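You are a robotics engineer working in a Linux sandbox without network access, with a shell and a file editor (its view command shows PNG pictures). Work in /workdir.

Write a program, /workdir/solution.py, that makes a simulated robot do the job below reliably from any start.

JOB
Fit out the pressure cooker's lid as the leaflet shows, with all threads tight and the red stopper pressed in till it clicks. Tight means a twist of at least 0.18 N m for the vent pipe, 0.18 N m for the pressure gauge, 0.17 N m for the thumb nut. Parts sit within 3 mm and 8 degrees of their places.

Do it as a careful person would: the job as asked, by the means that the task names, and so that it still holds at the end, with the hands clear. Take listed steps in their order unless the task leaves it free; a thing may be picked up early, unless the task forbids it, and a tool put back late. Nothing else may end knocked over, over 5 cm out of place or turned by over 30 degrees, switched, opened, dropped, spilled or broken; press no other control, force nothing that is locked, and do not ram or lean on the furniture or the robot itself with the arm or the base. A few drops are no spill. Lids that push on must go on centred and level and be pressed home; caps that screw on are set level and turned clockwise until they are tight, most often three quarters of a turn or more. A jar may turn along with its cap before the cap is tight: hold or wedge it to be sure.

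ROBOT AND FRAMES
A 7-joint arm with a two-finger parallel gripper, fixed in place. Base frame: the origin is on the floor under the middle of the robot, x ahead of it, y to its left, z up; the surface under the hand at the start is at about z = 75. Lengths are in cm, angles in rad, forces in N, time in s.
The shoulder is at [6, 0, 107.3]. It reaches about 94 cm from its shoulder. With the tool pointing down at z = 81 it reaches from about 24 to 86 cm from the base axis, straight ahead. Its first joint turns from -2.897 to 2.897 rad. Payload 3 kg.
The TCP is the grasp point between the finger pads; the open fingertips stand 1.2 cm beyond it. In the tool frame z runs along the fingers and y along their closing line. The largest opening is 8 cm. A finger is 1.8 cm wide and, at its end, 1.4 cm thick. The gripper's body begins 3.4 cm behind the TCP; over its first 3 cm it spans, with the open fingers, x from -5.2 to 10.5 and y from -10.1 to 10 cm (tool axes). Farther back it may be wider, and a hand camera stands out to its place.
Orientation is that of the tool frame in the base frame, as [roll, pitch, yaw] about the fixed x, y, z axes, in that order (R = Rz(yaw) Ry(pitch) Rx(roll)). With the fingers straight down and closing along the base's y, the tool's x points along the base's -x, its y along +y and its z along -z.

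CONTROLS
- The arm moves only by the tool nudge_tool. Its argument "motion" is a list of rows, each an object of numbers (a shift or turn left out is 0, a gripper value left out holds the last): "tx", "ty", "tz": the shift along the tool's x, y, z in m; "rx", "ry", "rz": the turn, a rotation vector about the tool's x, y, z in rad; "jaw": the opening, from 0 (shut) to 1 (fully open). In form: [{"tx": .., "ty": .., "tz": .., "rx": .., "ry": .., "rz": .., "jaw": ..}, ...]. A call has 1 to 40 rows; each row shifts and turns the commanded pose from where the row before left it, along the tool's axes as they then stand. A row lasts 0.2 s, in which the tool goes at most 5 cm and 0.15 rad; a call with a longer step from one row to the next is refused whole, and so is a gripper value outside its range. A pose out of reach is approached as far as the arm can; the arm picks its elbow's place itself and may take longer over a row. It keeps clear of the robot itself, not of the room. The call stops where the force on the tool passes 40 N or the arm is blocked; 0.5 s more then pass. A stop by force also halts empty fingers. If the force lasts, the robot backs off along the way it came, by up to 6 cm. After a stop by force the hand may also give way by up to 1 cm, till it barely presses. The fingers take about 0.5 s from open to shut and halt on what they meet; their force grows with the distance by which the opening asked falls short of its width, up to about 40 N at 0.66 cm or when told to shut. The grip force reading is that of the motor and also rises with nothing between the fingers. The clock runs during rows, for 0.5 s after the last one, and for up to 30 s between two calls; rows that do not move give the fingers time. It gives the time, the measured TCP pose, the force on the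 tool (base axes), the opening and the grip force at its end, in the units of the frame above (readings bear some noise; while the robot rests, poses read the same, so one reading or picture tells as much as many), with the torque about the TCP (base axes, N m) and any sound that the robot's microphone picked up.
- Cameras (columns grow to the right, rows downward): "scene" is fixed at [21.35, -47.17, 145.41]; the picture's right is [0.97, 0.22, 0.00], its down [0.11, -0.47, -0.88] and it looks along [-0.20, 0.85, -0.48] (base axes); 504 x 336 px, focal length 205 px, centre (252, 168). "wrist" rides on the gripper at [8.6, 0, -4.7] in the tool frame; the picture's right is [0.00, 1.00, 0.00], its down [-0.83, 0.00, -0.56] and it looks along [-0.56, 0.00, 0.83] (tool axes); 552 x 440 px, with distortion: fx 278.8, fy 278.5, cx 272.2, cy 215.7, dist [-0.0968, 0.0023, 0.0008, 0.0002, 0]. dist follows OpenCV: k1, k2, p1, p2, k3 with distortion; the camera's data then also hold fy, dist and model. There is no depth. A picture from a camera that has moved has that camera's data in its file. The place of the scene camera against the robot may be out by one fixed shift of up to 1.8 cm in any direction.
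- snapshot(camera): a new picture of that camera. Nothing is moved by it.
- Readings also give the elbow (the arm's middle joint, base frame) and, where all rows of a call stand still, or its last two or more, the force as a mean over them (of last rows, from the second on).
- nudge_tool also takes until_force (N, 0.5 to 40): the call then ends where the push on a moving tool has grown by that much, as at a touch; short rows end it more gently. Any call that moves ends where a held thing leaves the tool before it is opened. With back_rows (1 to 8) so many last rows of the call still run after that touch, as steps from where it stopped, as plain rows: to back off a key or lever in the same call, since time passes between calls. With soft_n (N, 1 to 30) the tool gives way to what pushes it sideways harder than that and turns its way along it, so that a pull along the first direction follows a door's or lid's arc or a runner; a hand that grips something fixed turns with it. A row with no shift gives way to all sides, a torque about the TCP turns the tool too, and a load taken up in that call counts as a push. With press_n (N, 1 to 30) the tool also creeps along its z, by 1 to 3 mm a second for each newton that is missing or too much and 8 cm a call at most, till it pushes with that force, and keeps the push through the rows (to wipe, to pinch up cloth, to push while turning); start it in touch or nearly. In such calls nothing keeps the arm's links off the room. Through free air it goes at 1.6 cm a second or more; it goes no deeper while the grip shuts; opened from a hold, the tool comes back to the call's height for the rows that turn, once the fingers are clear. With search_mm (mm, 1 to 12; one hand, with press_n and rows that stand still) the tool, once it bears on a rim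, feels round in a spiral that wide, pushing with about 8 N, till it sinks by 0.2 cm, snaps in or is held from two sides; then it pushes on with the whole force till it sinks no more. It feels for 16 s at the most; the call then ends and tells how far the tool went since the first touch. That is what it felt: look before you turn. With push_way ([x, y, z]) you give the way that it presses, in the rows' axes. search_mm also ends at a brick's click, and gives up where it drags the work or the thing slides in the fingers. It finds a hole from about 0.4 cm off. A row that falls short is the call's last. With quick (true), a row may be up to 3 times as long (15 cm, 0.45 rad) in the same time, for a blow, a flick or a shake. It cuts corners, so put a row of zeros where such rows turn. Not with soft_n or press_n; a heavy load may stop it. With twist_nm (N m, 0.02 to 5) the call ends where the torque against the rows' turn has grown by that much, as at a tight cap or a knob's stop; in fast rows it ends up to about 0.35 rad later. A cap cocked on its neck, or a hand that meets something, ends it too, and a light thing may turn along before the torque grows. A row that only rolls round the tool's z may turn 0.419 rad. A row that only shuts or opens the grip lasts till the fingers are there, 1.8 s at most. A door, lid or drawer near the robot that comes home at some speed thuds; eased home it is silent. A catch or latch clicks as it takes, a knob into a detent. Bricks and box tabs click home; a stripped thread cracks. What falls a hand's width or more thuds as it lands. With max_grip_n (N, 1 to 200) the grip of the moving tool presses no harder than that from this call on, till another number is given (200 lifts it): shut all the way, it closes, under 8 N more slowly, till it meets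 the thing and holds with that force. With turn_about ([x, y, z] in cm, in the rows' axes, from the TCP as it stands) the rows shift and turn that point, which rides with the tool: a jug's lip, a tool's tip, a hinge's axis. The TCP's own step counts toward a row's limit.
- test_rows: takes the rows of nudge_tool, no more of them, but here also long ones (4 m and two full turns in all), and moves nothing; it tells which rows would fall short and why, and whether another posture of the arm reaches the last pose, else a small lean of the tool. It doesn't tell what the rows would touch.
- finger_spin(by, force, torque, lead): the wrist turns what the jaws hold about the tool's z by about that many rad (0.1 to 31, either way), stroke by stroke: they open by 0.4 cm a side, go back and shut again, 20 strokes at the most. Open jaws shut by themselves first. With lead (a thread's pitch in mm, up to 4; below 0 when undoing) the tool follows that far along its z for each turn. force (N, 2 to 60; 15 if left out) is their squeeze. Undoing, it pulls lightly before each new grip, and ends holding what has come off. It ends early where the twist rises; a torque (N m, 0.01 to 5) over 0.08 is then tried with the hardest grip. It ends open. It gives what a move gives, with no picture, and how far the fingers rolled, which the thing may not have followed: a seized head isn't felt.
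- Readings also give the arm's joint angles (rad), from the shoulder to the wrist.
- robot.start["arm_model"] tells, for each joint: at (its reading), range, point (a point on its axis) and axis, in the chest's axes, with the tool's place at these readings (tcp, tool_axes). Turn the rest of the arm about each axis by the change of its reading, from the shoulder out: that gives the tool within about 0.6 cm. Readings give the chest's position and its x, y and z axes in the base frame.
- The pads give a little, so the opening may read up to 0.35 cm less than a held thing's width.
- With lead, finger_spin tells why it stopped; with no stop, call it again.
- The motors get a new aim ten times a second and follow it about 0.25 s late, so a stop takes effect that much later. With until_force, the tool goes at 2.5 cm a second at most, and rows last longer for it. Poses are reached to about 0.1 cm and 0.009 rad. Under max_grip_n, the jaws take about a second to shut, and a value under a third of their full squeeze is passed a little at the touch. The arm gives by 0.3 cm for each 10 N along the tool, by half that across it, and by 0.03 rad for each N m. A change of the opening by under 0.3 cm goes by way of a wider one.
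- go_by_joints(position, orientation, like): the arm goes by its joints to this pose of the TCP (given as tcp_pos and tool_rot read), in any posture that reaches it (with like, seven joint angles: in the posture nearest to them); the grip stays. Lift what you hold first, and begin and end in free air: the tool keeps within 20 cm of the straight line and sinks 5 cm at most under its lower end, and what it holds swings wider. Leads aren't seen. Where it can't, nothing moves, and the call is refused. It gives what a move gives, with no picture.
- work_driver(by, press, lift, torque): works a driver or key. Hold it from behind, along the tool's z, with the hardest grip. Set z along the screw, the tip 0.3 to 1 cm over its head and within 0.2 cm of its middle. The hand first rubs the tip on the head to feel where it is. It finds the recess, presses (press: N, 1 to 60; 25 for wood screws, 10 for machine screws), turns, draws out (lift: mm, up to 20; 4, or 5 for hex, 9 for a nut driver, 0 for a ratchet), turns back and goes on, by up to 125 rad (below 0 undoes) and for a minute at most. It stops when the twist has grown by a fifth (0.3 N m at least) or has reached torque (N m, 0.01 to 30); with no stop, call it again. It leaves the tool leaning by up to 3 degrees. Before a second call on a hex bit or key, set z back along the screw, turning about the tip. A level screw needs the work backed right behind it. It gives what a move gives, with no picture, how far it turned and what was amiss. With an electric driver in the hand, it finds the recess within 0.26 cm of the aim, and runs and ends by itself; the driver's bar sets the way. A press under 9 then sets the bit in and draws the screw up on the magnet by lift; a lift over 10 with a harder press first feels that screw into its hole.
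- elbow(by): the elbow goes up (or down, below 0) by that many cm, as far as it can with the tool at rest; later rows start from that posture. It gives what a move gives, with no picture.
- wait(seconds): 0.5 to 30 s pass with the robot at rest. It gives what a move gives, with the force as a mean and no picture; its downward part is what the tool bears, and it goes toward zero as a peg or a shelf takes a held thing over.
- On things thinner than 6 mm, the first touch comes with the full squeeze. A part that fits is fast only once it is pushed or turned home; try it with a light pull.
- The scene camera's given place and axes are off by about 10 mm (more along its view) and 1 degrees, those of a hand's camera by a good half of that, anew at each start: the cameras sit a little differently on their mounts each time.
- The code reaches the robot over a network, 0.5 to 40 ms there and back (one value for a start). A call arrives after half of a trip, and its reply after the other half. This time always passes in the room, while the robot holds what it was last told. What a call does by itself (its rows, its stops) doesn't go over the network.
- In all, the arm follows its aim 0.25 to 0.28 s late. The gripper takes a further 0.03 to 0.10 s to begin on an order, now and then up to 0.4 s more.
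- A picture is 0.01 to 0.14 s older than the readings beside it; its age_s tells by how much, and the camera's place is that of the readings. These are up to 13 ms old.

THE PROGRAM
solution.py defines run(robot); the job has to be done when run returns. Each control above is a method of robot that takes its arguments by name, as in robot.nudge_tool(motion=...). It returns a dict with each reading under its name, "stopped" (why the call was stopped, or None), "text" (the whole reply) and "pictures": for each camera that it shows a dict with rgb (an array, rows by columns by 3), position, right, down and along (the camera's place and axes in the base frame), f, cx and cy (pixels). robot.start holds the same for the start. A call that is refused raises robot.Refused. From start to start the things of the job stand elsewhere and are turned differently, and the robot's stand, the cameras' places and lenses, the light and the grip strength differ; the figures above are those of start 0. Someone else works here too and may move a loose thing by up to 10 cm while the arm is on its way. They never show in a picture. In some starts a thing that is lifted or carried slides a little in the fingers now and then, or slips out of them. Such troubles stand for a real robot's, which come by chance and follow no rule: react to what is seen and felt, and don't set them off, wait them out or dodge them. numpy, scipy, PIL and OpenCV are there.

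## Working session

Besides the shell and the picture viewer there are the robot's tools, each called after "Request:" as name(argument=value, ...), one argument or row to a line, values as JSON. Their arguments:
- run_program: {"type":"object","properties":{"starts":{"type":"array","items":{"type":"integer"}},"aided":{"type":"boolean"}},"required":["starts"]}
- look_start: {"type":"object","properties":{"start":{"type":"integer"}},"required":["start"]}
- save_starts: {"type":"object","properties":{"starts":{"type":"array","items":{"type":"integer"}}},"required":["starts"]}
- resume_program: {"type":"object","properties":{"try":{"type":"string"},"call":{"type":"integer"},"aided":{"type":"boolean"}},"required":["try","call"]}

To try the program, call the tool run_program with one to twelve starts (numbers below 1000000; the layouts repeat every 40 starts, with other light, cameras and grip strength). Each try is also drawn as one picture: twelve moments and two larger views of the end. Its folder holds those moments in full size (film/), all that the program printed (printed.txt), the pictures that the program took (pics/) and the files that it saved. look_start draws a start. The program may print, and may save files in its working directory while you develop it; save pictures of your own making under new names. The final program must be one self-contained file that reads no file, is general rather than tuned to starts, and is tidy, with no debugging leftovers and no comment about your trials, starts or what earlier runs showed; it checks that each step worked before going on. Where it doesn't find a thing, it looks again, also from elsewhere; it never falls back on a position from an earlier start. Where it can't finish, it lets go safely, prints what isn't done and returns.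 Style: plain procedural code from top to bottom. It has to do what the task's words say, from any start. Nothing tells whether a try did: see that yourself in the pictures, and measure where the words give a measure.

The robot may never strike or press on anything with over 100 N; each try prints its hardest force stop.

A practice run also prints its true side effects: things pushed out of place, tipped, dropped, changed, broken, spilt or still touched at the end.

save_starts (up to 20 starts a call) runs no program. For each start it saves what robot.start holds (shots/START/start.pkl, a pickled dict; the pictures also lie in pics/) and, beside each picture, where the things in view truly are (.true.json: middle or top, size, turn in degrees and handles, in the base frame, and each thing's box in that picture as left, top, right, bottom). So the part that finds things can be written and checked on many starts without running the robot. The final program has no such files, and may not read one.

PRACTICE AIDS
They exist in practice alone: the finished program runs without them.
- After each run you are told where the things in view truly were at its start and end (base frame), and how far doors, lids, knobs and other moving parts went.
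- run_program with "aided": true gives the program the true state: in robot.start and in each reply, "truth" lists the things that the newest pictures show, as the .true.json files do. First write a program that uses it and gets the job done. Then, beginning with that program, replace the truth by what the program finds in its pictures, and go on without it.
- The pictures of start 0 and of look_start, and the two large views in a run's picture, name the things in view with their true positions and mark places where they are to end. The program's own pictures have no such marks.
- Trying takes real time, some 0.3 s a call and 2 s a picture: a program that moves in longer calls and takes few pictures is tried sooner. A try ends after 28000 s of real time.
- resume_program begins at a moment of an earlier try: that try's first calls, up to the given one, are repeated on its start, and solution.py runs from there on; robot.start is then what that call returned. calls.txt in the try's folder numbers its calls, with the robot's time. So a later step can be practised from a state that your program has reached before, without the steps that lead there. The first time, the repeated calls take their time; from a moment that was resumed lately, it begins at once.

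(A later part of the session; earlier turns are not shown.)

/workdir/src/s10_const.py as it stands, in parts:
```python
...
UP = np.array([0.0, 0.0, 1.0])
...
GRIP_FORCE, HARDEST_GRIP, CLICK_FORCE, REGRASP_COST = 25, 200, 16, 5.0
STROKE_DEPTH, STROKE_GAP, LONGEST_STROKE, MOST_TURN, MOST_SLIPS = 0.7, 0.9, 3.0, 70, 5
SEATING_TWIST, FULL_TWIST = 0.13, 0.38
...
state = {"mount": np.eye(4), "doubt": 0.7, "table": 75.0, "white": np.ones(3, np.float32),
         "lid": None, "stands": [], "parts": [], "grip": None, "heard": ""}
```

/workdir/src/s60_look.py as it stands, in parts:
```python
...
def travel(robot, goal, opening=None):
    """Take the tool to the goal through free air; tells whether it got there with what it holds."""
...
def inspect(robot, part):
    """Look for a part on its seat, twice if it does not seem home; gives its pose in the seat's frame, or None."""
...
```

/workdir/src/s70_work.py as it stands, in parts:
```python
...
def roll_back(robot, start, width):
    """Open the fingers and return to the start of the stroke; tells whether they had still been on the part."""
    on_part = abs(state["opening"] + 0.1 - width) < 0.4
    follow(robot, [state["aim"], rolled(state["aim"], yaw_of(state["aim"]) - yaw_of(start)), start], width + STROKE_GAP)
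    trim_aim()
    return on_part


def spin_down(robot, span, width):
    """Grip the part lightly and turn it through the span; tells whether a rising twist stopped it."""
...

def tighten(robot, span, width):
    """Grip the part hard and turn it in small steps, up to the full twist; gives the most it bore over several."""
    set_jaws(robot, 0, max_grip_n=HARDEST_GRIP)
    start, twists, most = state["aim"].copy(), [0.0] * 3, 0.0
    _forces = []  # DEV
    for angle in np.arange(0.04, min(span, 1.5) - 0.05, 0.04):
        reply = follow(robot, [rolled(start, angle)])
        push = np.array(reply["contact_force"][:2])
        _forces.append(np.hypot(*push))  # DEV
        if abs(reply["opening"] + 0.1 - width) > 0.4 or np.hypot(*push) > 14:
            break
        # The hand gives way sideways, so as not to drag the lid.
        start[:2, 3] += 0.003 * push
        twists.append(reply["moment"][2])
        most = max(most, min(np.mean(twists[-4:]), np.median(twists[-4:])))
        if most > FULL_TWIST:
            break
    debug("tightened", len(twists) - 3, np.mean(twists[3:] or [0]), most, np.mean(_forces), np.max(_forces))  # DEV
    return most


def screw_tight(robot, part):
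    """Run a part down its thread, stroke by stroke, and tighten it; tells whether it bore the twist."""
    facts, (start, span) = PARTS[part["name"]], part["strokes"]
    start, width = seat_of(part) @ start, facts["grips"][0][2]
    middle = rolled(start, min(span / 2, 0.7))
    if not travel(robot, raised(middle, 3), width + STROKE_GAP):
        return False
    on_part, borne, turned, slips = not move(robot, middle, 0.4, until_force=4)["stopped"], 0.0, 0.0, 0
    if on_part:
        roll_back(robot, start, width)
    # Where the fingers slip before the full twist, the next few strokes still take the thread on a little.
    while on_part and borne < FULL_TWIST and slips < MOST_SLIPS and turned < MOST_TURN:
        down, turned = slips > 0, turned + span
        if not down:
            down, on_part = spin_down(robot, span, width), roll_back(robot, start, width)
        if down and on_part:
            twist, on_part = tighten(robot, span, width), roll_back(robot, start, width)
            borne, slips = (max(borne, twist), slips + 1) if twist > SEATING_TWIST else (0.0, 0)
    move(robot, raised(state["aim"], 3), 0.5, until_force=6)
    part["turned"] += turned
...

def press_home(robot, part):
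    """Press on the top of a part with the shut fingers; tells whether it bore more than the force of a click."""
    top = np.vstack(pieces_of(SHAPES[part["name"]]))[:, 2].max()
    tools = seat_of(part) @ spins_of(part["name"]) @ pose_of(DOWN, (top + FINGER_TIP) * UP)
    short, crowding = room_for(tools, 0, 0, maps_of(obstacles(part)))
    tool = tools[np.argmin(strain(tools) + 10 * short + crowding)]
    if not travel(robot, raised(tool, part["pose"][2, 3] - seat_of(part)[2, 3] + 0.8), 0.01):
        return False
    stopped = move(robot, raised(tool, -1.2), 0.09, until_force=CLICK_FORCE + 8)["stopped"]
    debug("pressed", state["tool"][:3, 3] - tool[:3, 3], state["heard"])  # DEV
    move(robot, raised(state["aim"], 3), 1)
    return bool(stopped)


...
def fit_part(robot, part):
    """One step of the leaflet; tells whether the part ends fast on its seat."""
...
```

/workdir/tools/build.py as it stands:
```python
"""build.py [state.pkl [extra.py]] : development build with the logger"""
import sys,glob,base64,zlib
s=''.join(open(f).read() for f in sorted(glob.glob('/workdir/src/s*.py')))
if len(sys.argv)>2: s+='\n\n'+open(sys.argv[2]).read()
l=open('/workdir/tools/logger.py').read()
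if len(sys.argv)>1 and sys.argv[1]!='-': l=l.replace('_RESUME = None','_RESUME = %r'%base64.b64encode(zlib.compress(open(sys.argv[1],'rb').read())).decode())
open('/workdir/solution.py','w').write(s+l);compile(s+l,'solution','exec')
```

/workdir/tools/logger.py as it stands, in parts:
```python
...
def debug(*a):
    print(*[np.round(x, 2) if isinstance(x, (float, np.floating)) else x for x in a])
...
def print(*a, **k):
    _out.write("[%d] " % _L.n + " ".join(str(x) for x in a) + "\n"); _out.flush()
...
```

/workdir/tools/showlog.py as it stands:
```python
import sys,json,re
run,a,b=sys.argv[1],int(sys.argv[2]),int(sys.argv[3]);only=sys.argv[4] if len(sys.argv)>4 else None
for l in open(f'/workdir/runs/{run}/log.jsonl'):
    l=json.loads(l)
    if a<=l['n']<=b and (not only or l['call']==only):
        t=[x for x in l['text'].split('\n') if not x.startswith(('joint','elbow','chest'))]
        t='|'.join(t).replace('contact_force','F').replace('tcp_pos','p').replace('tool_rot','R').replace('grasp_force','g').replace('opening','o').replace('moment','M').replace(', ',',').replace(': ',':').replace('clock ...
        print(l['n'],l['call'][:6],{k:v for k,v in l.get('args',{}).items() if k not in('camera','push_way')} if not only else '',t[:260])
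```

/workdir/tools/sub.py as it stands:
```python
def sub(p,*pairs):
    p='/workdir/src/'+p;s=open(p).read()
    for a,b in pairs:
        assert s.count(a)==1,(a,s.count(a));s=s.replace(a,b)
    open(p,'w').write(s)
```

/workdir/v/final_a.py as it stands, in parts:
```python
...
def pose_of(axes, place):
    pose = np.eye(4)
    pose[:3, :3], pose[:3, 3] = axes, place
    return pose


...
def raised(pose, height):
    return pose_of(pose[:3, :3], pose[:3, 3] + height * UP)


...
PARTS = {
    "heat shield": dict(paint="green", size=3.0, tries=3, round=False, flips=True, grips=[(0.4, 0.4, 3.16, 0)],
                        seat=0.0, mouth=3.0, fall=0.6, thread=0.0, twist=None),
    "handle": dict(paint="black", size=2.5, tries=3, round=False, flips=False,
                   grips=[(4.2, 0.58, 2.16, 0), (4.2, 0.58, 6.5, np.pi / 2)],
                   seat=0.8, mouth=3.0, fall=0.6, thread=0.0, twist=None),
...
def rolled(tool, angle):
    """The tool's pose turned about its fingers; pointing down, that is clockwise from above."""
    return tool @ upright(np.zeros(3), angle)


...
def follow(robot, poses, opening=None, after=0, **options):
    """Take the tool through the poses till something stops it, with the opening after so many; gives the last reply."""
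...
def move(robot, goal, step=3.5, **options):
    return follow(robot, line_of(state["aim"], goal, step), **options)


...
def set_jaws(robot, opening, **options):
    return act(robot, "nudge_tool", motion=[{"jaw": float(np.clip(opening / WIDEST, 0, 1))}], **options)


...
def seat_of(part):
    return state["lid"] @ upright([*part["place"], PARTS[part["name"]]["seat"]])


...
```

```bash
cd /workdir && cat tools/logger.py; cat tools/sub.py; ls runs/033_start213/*.pkl; grep -n "=====" runs/033_start213/notes.txt
```

```text
import json as _json, time as _time
class _Log:
    def __init__(self, robot):
        self.r = robot; self.start = robot.start; self.Refused = robot.Refused; self.n = 0; self.clock = 0; self.t0 = _time.time()
        self.f = open("log.jsonl", "w"); self.truth = robot.start.get("truth")
        self.f.write(_json.dumps(dict(n=0, call="start", text=robot.start["text"], truth=self.truth, arm=robot.start.get("arm_model"))) + "\n")
    def __getattr__(self, name):
        def call(**kw):
            r = getattr(self.r, name)(**kw); self.n += 1; self.clock = r.get('clock', self.clock)
            if "truth" in r: self.truth = r["truth"]
            if "heard" in r["text"]: print("HEARD", [l for l in r["text"].split("\n") if "heard" in l])
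            if r.get("stopped") and not any(w in r["stopped"] for w in ("by as much as was asked", "torque grew by the amount", "it sank and bears")): print("STOP", r["stopped"][:150])
            a = {k: (len(v) if k == "motion" else v) for k, v in kw.items()}
            self.f.write(_json.dumps(dict(n=self.n, call=name, args=a, t=round(_time.time() - self.t0, 1), cpu=round(_time.process_time(), 1), text=r["text"], tag=state.get("tag"), opening=state.get("opening"),
                truth=r.get("truth") if name == "snapshot" else None, mount=state["mount"].tolist() if name == "snapshot" else None), default=lambda o: np.asarray(o).tolist()) + "\n"); self.f.flush()
            return r
        return call
import pickle as _pickle, base64 as _b64, zlib as _zlib
_RESUME = None
def debug(*a):
    print(*[np.round(x, 2) if isinstance(x, (float, np.floating)) else x for x in a])
def checkpoint(part):
    state["tag"] = part["name"]; print("=====", part["name"], "t", round(_time.time() - _L.t0), "clock", _L.clock)
    _pickle.dump({k: v for k, v in state.items() if k != "floor"}, open("state_%04d.pkl" % _L.n, "wb"))
_find_things = find_things
def find_things(robot):
    if _RESUME is None: return _find_things(robot)
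    now = {k: state[k] for k in ("tool", "opening", "elbow")}
    state.update(_pickle.loads(_zlib.decompress(_b64.b64decode(_RESUME)))); state.update(now)
    if not close_to(state["aim"], state["tool"], 0.3, 0.02): state["aim"] = state["tool"]
    for part in state["parts"]: part.setdefault("tried", []); part.setdefault("turned", 0.0)
    map_floor(); return True
_run = run
_out = open("notes.txt", "w")
def print(*a, **k):
    _out.write("[%d] " % _L.n + " ".join(str(x) for x in a) + "\n"); _out.flush()
def run(robot):
    global _L
    np.set_printoptions(precision=2, suppress=True, linewidth=200)
    _L = _Log(robot)
    try:
        _run(_L); print('END t', round(_time.time() - _L.t0), 'cpu', round(_time.process_time()), 'clock', _L.clock, 'rss', __import__('resource').getrusage(0).ru_maxrss // 1024, __import__('os').uname()[1])
    except Exception:
        import traceback; print(traceback.format_exc()); raise
def sub(p,*pairs):
    p='/workdir/src/'+p;s=open(p).read()
    for a,b in pairs:
        assert s.count(a)==1,(a,s.count(a));s=s.replace(a,b)
    open(p,'w').write(s)
runs/033_start213/state_0051.pkl
runs/033_start213/state_0080.pkl
runs/033_start213/state_0109.pkl
runs/033_start213/state_0352.pkl
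runs/033_start213/state_0415.pkl
runs/033_start213/state_0445.pkl
runs/033_start213/state_0473.pkl
runs/033_start213/state_0503.pkl
runs/033_start213/state_0532.pkl
runs/033_start213/state_0553.pkl
runs/033_start213/state_0825.pkl
runs/033_start213/state_0844.pkl
runs/033_start213/state_0862.pkl
runs/033_start213/state_0899.pkl
runs/033_start213/state_0918.pkl
runs/033_start213/state_0939.pkl
runs/033_start213/state_0961.pkl
runs/033_start213/state_0977.pkl
runs/033_start213/state_1247.pkl
runs/033_start213/state_1264.pkl
14:[51] ===== washer t 159 clock 72.9
26:[80] ===== washer t 213 clock 148.4
38:[109] ===== vent pipe t 256 clock 194.4
69:[352] ===== gauge t 545 clock 432.4
91:[415] ===== stopper t 665 clock 552.8
104:[445] ===== lock pin t 696 clock 603.2
115:[473] ===== heat shield t 725 clock 649.5
126:[503] ===== handle t 756 clock 700.8
138:[532] ===== thumb nut t 787 clock 751.6
146:[553] ===== thumb nut t 816 clock 798.4
199:[825] ===== thumb nut t 1211 clock 1100.8
206:[844] ===== thumb nut t 1245 clock 1141.2
215:[862] ===== thumb nut t 1270 clock 1175.8
226:[899] ===== thumb nut t 1308 clock 1237.7
234:[918] ===== thumb nut t 1333 clock 1273.6
242:[939] ===== thumb nut t 1366 clock 1322.2
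249:[961] ===== thumb nut t 1396 clock 1364.2
257:[977] ===== thumb nut t 1410 clock 1389.5
310:[1247] ===== weight t 1820 clock 1686.2
317:[1264] ===== weight t 1835 clock 1715.5
```

View /workdir/start0/pics/000_scene.png

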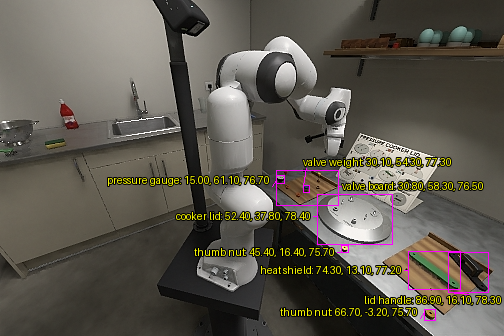

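```bash
cd /workdir && ls v | head -80; sed -n 199,262p runs/033_start213/notes.txt | cut -c1-200
```

```text
a.png
b.png
c.png
cal.pkl
cases.png
cases.py
final_a.py
g23.png
lf.png
mounts.pkl
nuts.pkl
plot.py
s210.png
world0.pkl
world1.pkl
[825] ===== thumb nut t 1211 clock 1100.8
[834] close thumb nut 0.6 [58.45 11.07 76.04] 89.79
[834] grasp (True, False, array([0.  , 0.  , 0.75]), 52, 37, 3.7, array([ 0.56, 14.38]))
[837] still there 0.61
[839] gripped 2.07 2.3 [-0.05 -0.01  0.08]
[840] set down (array([79.15, 10.12, 77.52]), 23, 30, array([-1.9 ,  6.02]))
[842] put at [-0.02 -0.05  0.03]
[844] ===== thumb nut t 1245 clock 1141.2
[854] close thumb nut 0.73 [79.13 10.26 76.47] 1.09
[854] nut face 0.23 0.95
[854] grasp (True, False, array([-0.35,  0.  ,  1.  ]), 128, 52, 3.7, array([1.02, 2.48]))
[857] still there 0.76
[859] gripped 2.08 2.3 [0.1  0.02 0.02]
[860] set down (array([77.16, 10.27, 77.72]), 98, 30, array([-2.16,  4.32]))
[861] STOP stopped in row 17: the held thing left the tool; the commanded pose is now the measured one
[862] grip changed 2.3 0.0 [78.44  9.8  85.38]
[862] ===== thumb nut t 1270 clock 1175.8
[872] close thumb nut 0.09 [79.27 10.19 77.23] 63.09
[881] nearby thumb nut 0.69
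[890] close thumb nut 0.69 [88.52 11.85 76.47] 1.45
[890] nut face 0.54 0.68
[890] grasp (True, False, array([-0.35,  0.  ,  1.  ]), 128, 53, 3.7, array([1.34, 2.76]))
[894] still there 0.75
[896] gripped 2.22 2.3 [-0.04 -0.03 -0.07]
[897] set down (array([77.19, 12.21, 77.57]), 98, 30, array([-2.14,  4.23]))
[898] STOP stopped in row 2: the held thing left the tool; the commanded pose is now the measured one
[899] grip changed 2.3 0.01 [88.25 11.44 79.95]
[899] ===== thumb nut t 1308 clock 1237.7
[908] close thumb nut 0.66 [88.53 11.83 76.47] 1.04
[908] nut face 0.61 0.59
[908] grasp (True, False, array([0. , 0. , 0.9]), 22, 23, 3.7, array([-0.58,  2.71]))
[911] still there 0.57
[913] gripped 2.25 2.3 [ 0.03  0.03 -0.02]
[914] set down (array([78.86, 10.19, 77.32]), 0, 22, array([-0.5 ,  4.89]))
[916] put at [-0.06 -0.1  -0.04]
[918] ===== thumb nut t 1333 clock 1273.6
[928] close thumb nut 0.7 [79.12 10.2  76.49] 1.05
[928] nut face 0.25 0.77
[928] grasp (True, False, array([-0.35,  0.  ,  0.9 ]), 128, 52, 3.7, array([1.02, 2.51]))
[932] still there 0.76
[934] gripped 2.18 2.3 [ 0.07 -0.01  0.02]
[935] set down (array([77.15, 10.3 , 77.62]), 98, 30, array([-2.16,  4.31]))
[937] put at [ 0.03 -0.02  0.03]
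[939] ===== thumb nut t 1366 clock 1322.2
[949] close thumb nut 0.51 [76.77 10.61 76.88] 89.73
[949] grasp (True, False, array([0.  , 0.  , 0.75]), 45, 45, 3.7, array([-1.04,  8.42]))
[953] still there 0.59
[955] gripped 2.08 2.3 [ 0.04  0.03 -0.03]
[956] set down (array([79.15, 10.16, 77.36]), 15, 30, array([-1.9,  6. ]))
[959] put at [ 0.   -0.05 -0.01]
[961] ===== thumb nut t 1396 clock 1364.2
[970] close thumb nut 0.76 [79.17 10.38 76.48] 1.38
[970] nut face 0.94 0.15
[970] grasp (True, True, array([0. , 0. , 0.6]), 0, 0, 3.7, array([-0.79,  5.91]))
[973] still there 0.67
[975] gripped 2.16 2.3 [-0.08  0.05 -0.03]
[977] grip changed 2.3 0.02 [79.17 10.28 79.59]
[977] lift failed [-0.   -0.1   2.51] 0.02
[977] ===== thumb nut t 1410 clock 1389.5
[978] STOP stopped in row 1: the held thing left the tool; the commanded pose is now the measured one
[978] fell short [79.22 10.34 86.24] [79.19 10.28 79.62] [-1.4   6.57]
[987] close thumb nut 0.74 [79.21 10.33 76.48] 1.09
[987] nut face 0.89 0.16
[987] grasp (True, True, array([0. , 0. , 0.6]), 0, 0, 3.7, array([-1.37,  5.88]))
```

View /workdir/v/lf.png

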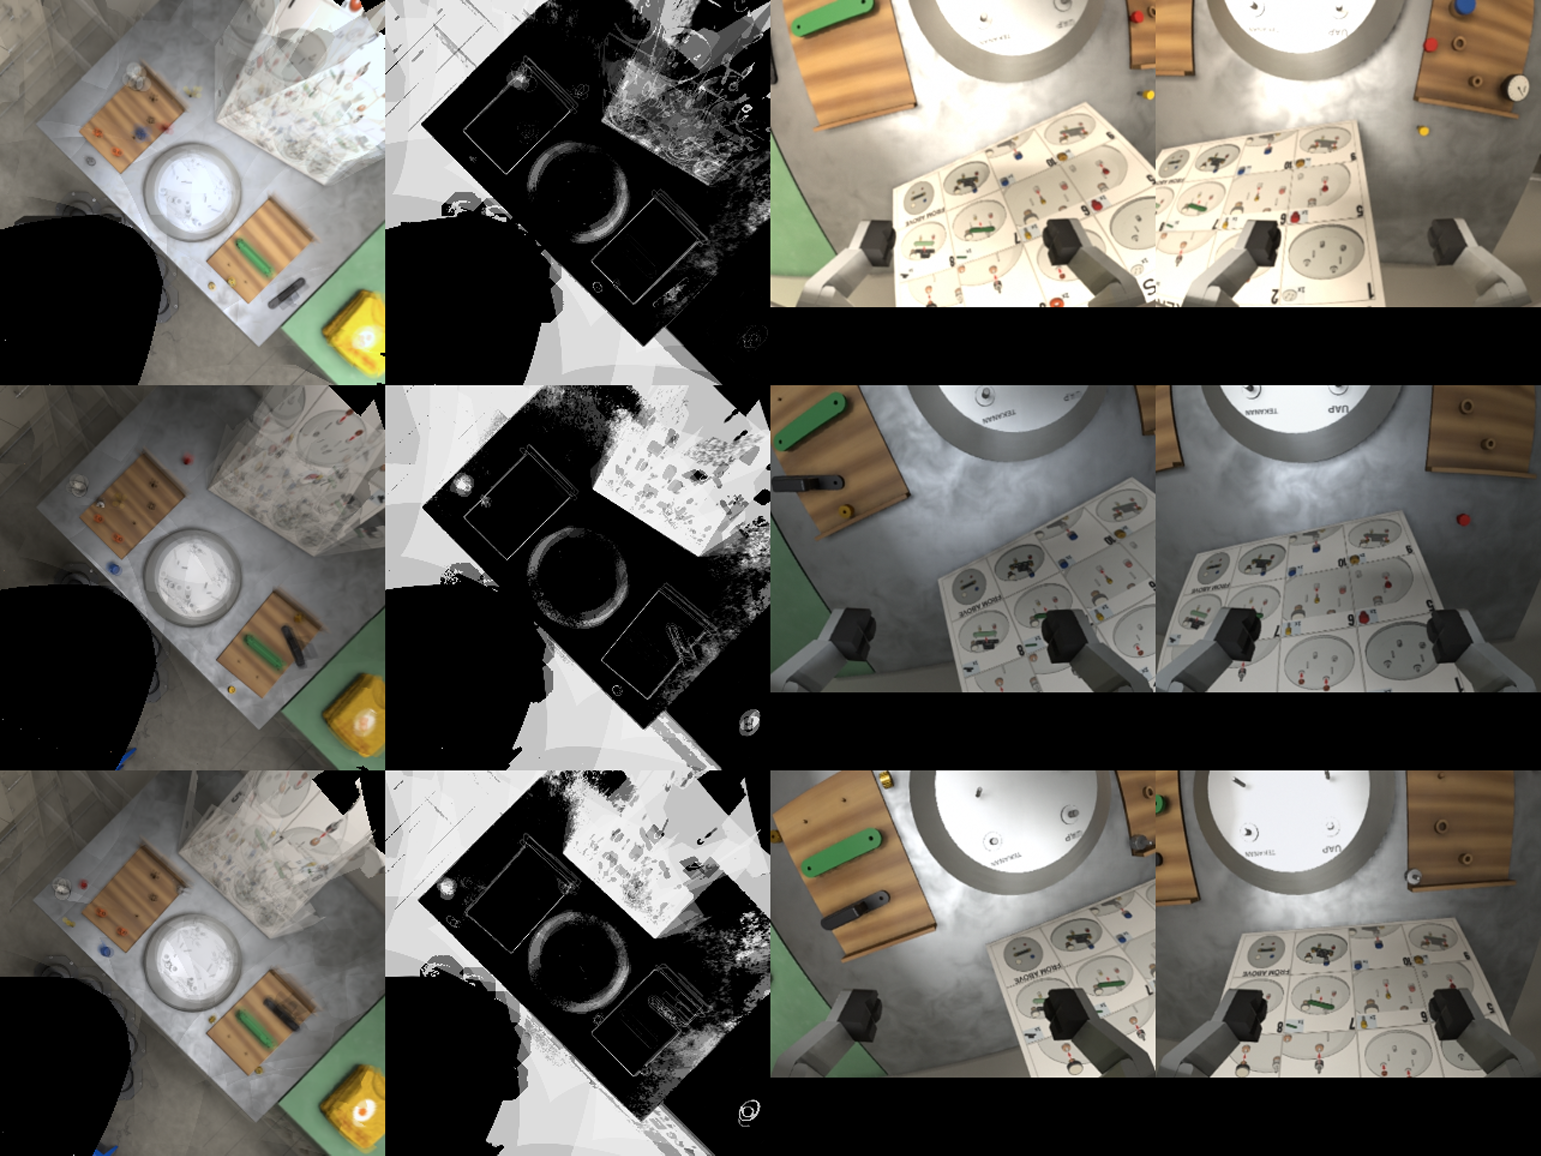

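```bash
cd /workdir && python - <<'E'
exec(open('tools/sub.py').read())
s=open('src/s70_work.py').read()
a=s.index('def tighten(');b=s.index('def press_home(')
new='''def tighten(robot, span, width):
    """Grip the part hard and turn it in small steps, up to the full twist.

    Gives the most that it bore over several steps, and how far the hand has moved to stay on its axis."""
    set_jaws(robot, 0, max_grip_n=HARDEST_GRIP)
    start, shift, twists, most = state["aim"], np.zeros(3), [0.0] * 3, 0.0
    _forces = []  # DEV
    for angle in np.arange(0.04, min(span - 0.2, 1.3), 0.04):
        reply = follow(robot, [pose_of(rolled(start, angle)[:3, :3], start[:3, 3] + shift)])
        push, moment = np.multiply(reply["contact_force"], [1, 1, 0]), reply["moment"]
        _forces.append(np.linalg.norm(push))  # DEV
        if abs(reply["opening"] + 0.1 - width) > 0.4 or np.linalg.norm(push) > 14 or np.hypot(*moment[:2]) > 0.35:
            debug("broke off", reply["opening"], push, moment)  # DEV
            break
        # The hand gives way to a push. While the fingers slip round the part, its axis lies to the right of the push.
        shift += 0.003 * (push + 1.5 * np.cross(push, UP))
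        twists.append(moment[2])
        most = max(most, min(np.mean(twists[-4:]), np.median(twists[-4:])))
        if most > FULL_TWIST:
            break
    debug("tightened", len(twists) - 3, np.mean(twists[3:] or [0]), most, np.mean(_forces), np.max(_forces), shift[:2])  # DEV
    return most, shift


def screw_tight(robot, part):
    """Run a part down its thread, stroke by stroke, and tighten it; tells whether it bore the twist."""
    facts, (start, span) = PARTS[part["name"]], part["strokes"]
    start, width, middle = seat_of(part) @ start, facts["grips"][0][2], min(span / 2, 0.7)
    if not travel(robot, raised(rolled(start, middle), 3), width + STROKE_GAP):
        return False
    on_part, borne, turned, slips = not move(robot, rolled(start, middle), 0.4, until_force=4)["stopped"], 0.0, 0.0, 0
    if on_part:
        roll_back(robot, start, width)
        # Where the fingers slip before the full twist, the next few strokes still take the thread on a little.
        while on_part and borne < FULL_TWIST and slips < MOST_SLIPS and turned < MOST_TURN:
            down, turned = slips > 0, turned + span
            if not down:
                down, on_part = spin_down(robot, span, width), roll_back(robot, start, width)
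            if down and on_part:
                if state.get("light"): borne = 1; break  # DEV
                twist, shift = tighten(robot, span, width)
                start[:3, 3] += shift
                on_part = roll_back(robot, start, width)
                borne, slips = (max(borne, twist), slips + 1) if twist > SEATING_TWIST else (0.0, 0)
        move(robot, rolled(start, middle))
    move(robot, raised(state["aim"], 3), 0.5, until_force=6)
    part["turned"] += turned
    debug("screwed", borne, slips, turned, on_part)  # DEV
    return borne > (facts["twist"] if slips == MOST_SLIPS else FULL_TWIST)


'''
open('src/s70_work.py','w').write(s[:a]+new+s[b:])
E
cat > tools/x_nut.py <<'E'
_NAMES={'gauge':'pressure gauge'}
_tighten,_screw=tighten,screw_tight
_P={}
def yaw_true(robot,part):
    r=robot.snapshot(camera='wrist');p=state['tool'][:2,3]
    t=[t for t in r['truth'] if t['name']==_NAMES.get(part['name'],part['name']) and np.hypot(*(t['centre'][:2]-p))<1.5]
    l=[(t['yaw'],t['centre'][:2]) for t in r['truth'] if t['name']=='cooker lid']
    return [t[0]['yaw'] if t else None, t and np.round(p-t[0]['centre'][:2],2)]+l
def tighten(robot,span,width):
    print('YAW before',yaw_true(robot,_P['p']));return _tighten(robot,span,width)
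def screw_tight(robot,part):
    _P['p']=part;ok=_screw(robot,part);print('YAW end',yaw_true(robot,part));return ok
def follow_leaflet(robot):
    a,b=[p for p in state['parts'] if p['name']=='thumb nut']
    a['pose']=seat_of(a)
    state['light']=_LIGHT
    fit_part(robot,a)
    state['light']=False
    fit_part(robot,b)
    print('AGAIN');inspect(robot,a);screw_tight(robot,a)
    if _LIGHT: print('AGAIN');inspect(robot,b);screw_tight(robot,b)
def clear_hand(robot): pass
_LIGHT=True
E
python tools/build.py runs/033_start217/state_0532.pkl tools/x_nut.py; python tools/showlog.py 033_start217 610 616 | cut -c1-200
```

```text
610 nudge_ {'motion': 6} 899.0|p:[44.1,44.16,82.07]|R:[-3.138,0.001,-0.117]|F:[-0.5,0.4,-0.2]|M:[-0.04,0.02,-0.01]|o:3.15|g:0.0
611 nudge_ {'motion': 6, 'twist_nm': 0.13, 'max_grip_n': 39.130434782608695} 901.0|p:[44.11,44.16,82.15]|R:[3.141,0.003,-1.527]|F:[-1.1,-0.9,2.8]|M:[0.02,-0.05,-0.03]|o:2.2|g:28.1
612 nudge_ {'motion': 6} 902.7|p:[44.2,44.14,82.14]|R:[-3.141,0.0,-0.117]|F:[-0.3,-0.2,-0.5]|M:[0.02,-0.03,0.0]|o:3.22|g:0.1
613 nudge_ {'motion': 6, 'twist_nm': 0.13, 'max_grip_n': 39.130434782608695} 904.6|p:[44.14,44.05,82.12]|R:[-3.142,-0.005,-1.529]|F:[-2.4,-1.5,2.1]|M:[-0.02,-0.04,0.05]|o:2.19|g:27.5
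614 nudge_ {'motion': 6} 906.6|p:[44.17,44.13,82.15]|R:[3.14,0.0,-0.122]|F:[0.2,1.4,-0.3]|M:[-0.05,-0.01,-0.01]|o:3.2|g:0.1
615 nudge_ {'motion': 6, 'twist_nm': 0.13, 'max_grip_n': 39.130434782608695} 908.3|p:[44.14,44.08,82.13]|R:[3.141,0.0,-0.763]|F:[-0.3,1.3,0.6]|M:[-0.11,0.09,0.05]|o:2.08|g:28.1|stopped in row 6:the to
616 nudge_ {'motion': 4} 909.9|p:[44.22,44.19,82.05]|R:[3.14,-0.002,-0.121]|F:[0.3,0.2,-0.6]|M:[0.03,-0.01,0.0]|o:3.18|g:0.0
```

Request:
resume_program(
  try="runs/033_start217",
  call=610,
  aided=true,
)

```text
start 217: the program ran to its end; ended at 1531 s after 645 calls; force stops 0; side effects: none; picture: runs/034_start217/film.png
truly, at the start (base frame, cm): cooker lid middle [49.1, 40.2, 78.4], turned -47.0 degrees; fibre washer middle [16.3, 57.3, 77.0], turned -45.0 degrees; fibre washer middle [22.6, 50.9, 77.0], turned -45.0 degrees; valve weight middle [38.2, 59.1, 77.3], turned -70.0 degrees; lock pin middle [39.2, 68.7, 77.4], turned 141.0 degrees; heat shield middle [67.5, 17.3, 77.2], turned -45.0 degrees; lid handle middle [80.1, 22.1, 78.3], turned 150.0 degrees; vent pipe middle [32.2, 54.7, 77.7], turned -48.0 degrees; pressure gauge middle [7.7, 62.7, 76.7], turned -122.0 degrees; safety stopper middle [21.7, 41.4, 76.1], turned 138.0 degrees; thumb nut middle [62.2, 12.7, 76.5], turned -179.0 degrees; thumb nut middle [80.9, 8.0, 75.7], turned 142.0 degrees; valve board middle [27.2, 61.9, 76.5], turned -45.0 degrees; cooker lid leaflet middle [64.0, 70.6, 88.3], turned -53.0 degrees
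truly, at the end (base frame, cm): cooker lid middle [49.1, 40.4, 78.4], turned -47.0 degrees; fibre washer middle [57.6, 39.7, 79.5], turned -69.0 degrees; valve weight middle [38.2, 59.1, 77.3], turned -70.0 degrees; lock pin middle [47.2, 31.9, 80.5], turned 130.0 degrees; heat shield middle [48.3, 39.7, 79.2], turned -47.0 degrees; lid handle middle [48.3, 39.7, 82.1], turned 132.0 degrees; pressure gauge middle [57.5, 39.7, 81.5], turned -109.0 degrees; thumb nut middle [52.5, 35.1, 81.2], turned -135.0 degrees; handle board middle [69.6, 19.4, 76.5], turned -45.0 degrees; cooker lid leaflet middle [64.0, 70.6, 88.3], turned -53.0 degrees; valve board middle [27.2, 61.9, 76.5], turned -45.0 degrees; meal box right front ear middle [59.9, 34.8, 42.1], turned to -0.0 degrees (shut 90.0, open 0.0); meal box front wall middle [51.1, 43.4, 42.1], turned to 0.0 degrees (shut 90.0, open 0.0)
truly, parts that move: meal box left front ear turns from 90 (shut) to 0 (open) degrees: -0 at the start, -0 to -0 on the way, -0 at the end; meal box front wall turns from 90 (shut) to 0 (open) degrees: 0 at the start, 0 to 0 on the way, 0 at the end; meal box right front ear turns from 90 (shut) to 0 (open) degrees: -0 at the start, -0 to -0 on the way, -0 at the end
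```

```bash
cd /workdir; grep -v " stroke " runs/034_start217/notes.txt | cut -c1-200
```

```text
[0] strokes -2.17 1.4
[0] ===== thumb nut t 0 clock 0
[7] lid 0.67 [-0.04  0.01 -0.  ] 0.02
[7] inspect thumb nut 0.74 [-0.01  0.03  0.03] 1.13 -0.01
[19] screwed 1 0 4.2 True
[20] YAW end [-114.0, array([ 0.03, -0.04]), (-47.0, [49.1, 40.3])]
[27] lid 0.69 [ 0.   -0.01  0.  ] -0.02
[27] inspect thumb nut 0.8 [ 0.03 -0.01  0.04] 0.85 -0.03
[27] strokes -2.42 1.45
[27] ===== thumb nut t 34 clock 939.5
[37] close thumb nut 0.76 [62.16 12.68 76.5 ] 0.63
[37] nut face 0.92 0.23
[37] grasp (True, True, array([0. , 0. , 0.6]), 0, 0, 3.7, array([-1.37,  9.5 ]))
[40] still there 0.85
[42] gripped 2.24 2.3 [-0.   -0.03  0.01]
[47] held thumb nut 0.82 0.82 [ 0.   -0.   -0.01] [ 0.    0.18 -0.  ]
[47] lid 0.63 [-0.03 -0.07 -0.  ] 0.07
[47] lined up [-0.06 -0.02 -0.  ] 0.01
[49] slid to 0.62 [-0.   -0.05]
[104] YAW before [-107.0, array([-0.08, -0.06]), (-47.0, [49.1, 40.3])]
[136] tightened 31 0.17 0.34 1.45 4.0 [-0.06  0.01]
[138] YAW before [-125.0, array([-0.04, -0.04]), (-47.0, [49.1, 40.3])]
[170] tightened 31 0.15 0.32 1.49 4.0 [-0.03  0.01]
[172] YAW before [-127.0, array([0.03, 0.11]), (-47.0, [49.1, 40.3])]
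[204] tightened 31 0.15 0.32 1.57 3.82 [0.07 0.02]
[206] YAW before [-128.0, array([-0.13, -0.01]), (-47.0, [49.1, 40.3])]
[238] tightened 31 0.14 0.32 1.65 3.79 [0.01 0.05]
[240] YAW before [-129.0, array([-0.03,  0.06]), (-47.0, [49.1, 40.3])]
[272] tightened 31 0.17 0.35 1.83 4.02 [-0.   -0.03]
[275] screwed 0.35 5 40.6 True
[276] YAW end [-131.0, array([-0.02,  0.02]), (-47.0, [49.1, 40.3])]
[282] lid 0.68 [-0.02  0.08  0.  ] -0.22
[282] inspect thumb nut 0.78 [ 0.03 -0.    0.02] 0.29 0.0
[282] AGAIN
[288] lid 0.71 [-0.    0.01 -0.  ] -0.02
[288] inspect thumb nut 0.78 [0.02 0.01 0.01] 0.45 0.0
[294] YAW before [-114.0, array([0.03, 0.  ]), (-47.0, [49.1, 40.3])]
[325] tightened 30 0.17 0.32 1.19 3.26 [-0.01 -0.02]
[327] YAW before [-121.0, array([0.05, 0.02]), (-47.0, [49.1, 40.3])]
[358] tightened 30 0.19 0.36 1.11 3.49 [-0.03  0.04]
[360] YAW before [-123.0, array([ 0.03, -0.04]), (-47.0, [49.1, 40.3])]
[391] tightened 30 0.17 0.31 1.69 3.77 [ 0.06 -0.04]
[393] YAW before [-125.0, array([0.02, 0.01]), (-47.0, [49.1, 40.4])]
[424] tightened 30 0.17 0.33 1.09 3.45 [-0.01 -0.  ]
[426] YAW before [-126.0, array([0.05, 0.02]), (-47.0, [49.1, 40.4])]
[457] tightened 30 0.16 0.33 1.26 3.73 [ 0.02 -0.06]
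[460] screwed 0.36 5 7.0 True
[461] YAW end [-128.0, array([0.06, 0.03]), (-47.0, [49.1, 40.3])]
[461] AGAIN
[467] lid 0.7 [-0.03 -0.01  0.  ] -0.03
[467] inspect thumb nut 0.78 [ 0.04 -0.03  0.03] 0.54 0.0
[473] YAW before [-131.0, array([0.03, 0.  ]), (-47.0, [49.1, 40.4])]
[505] tightened 31 0.15 0.32 1.3 5.06 [-0.07  0.01]
[507] YAW before [-132.0, array([-0.02,  0.11]), (-47.0, [49.1, 40.4])]
[539] tightened 31 0.14 0.32 2.27 5.0 [ 0.07 -0.07]
[541] YAW before [-133.0, array([0.  , 0.09]), (-47.0, [49.1, 40.4])]
[573] tightened 31 0.14 0.34 1.42 3.88 [0.03 0.03]
[575] YAW before [-134.0, array([0.12, 0.02]), (-47.0, [49.1, 40.4])]
[607] tightened 31 0.15 0.33 1.27 3.97 [ 0.03 -0.01]
[609] YAW before [-135.0, array([0.03, 0.  ]), (-47.0, [49.1, 40.4])]
[641] tightened 31 0.13 0.32 1.48 4.76 [ 0.01 -0.03]
[644] screwed 0.34 5 7.25 True
[645] YAW end [-135.0, array([ 0.08, -0.03]), (-47.0, [49.1, 40.4])]
[645] Not done: these parts are not seated and fast: weight.
[645] END t 981 cpu 10 clock 1530.9 rss 168 vm
```

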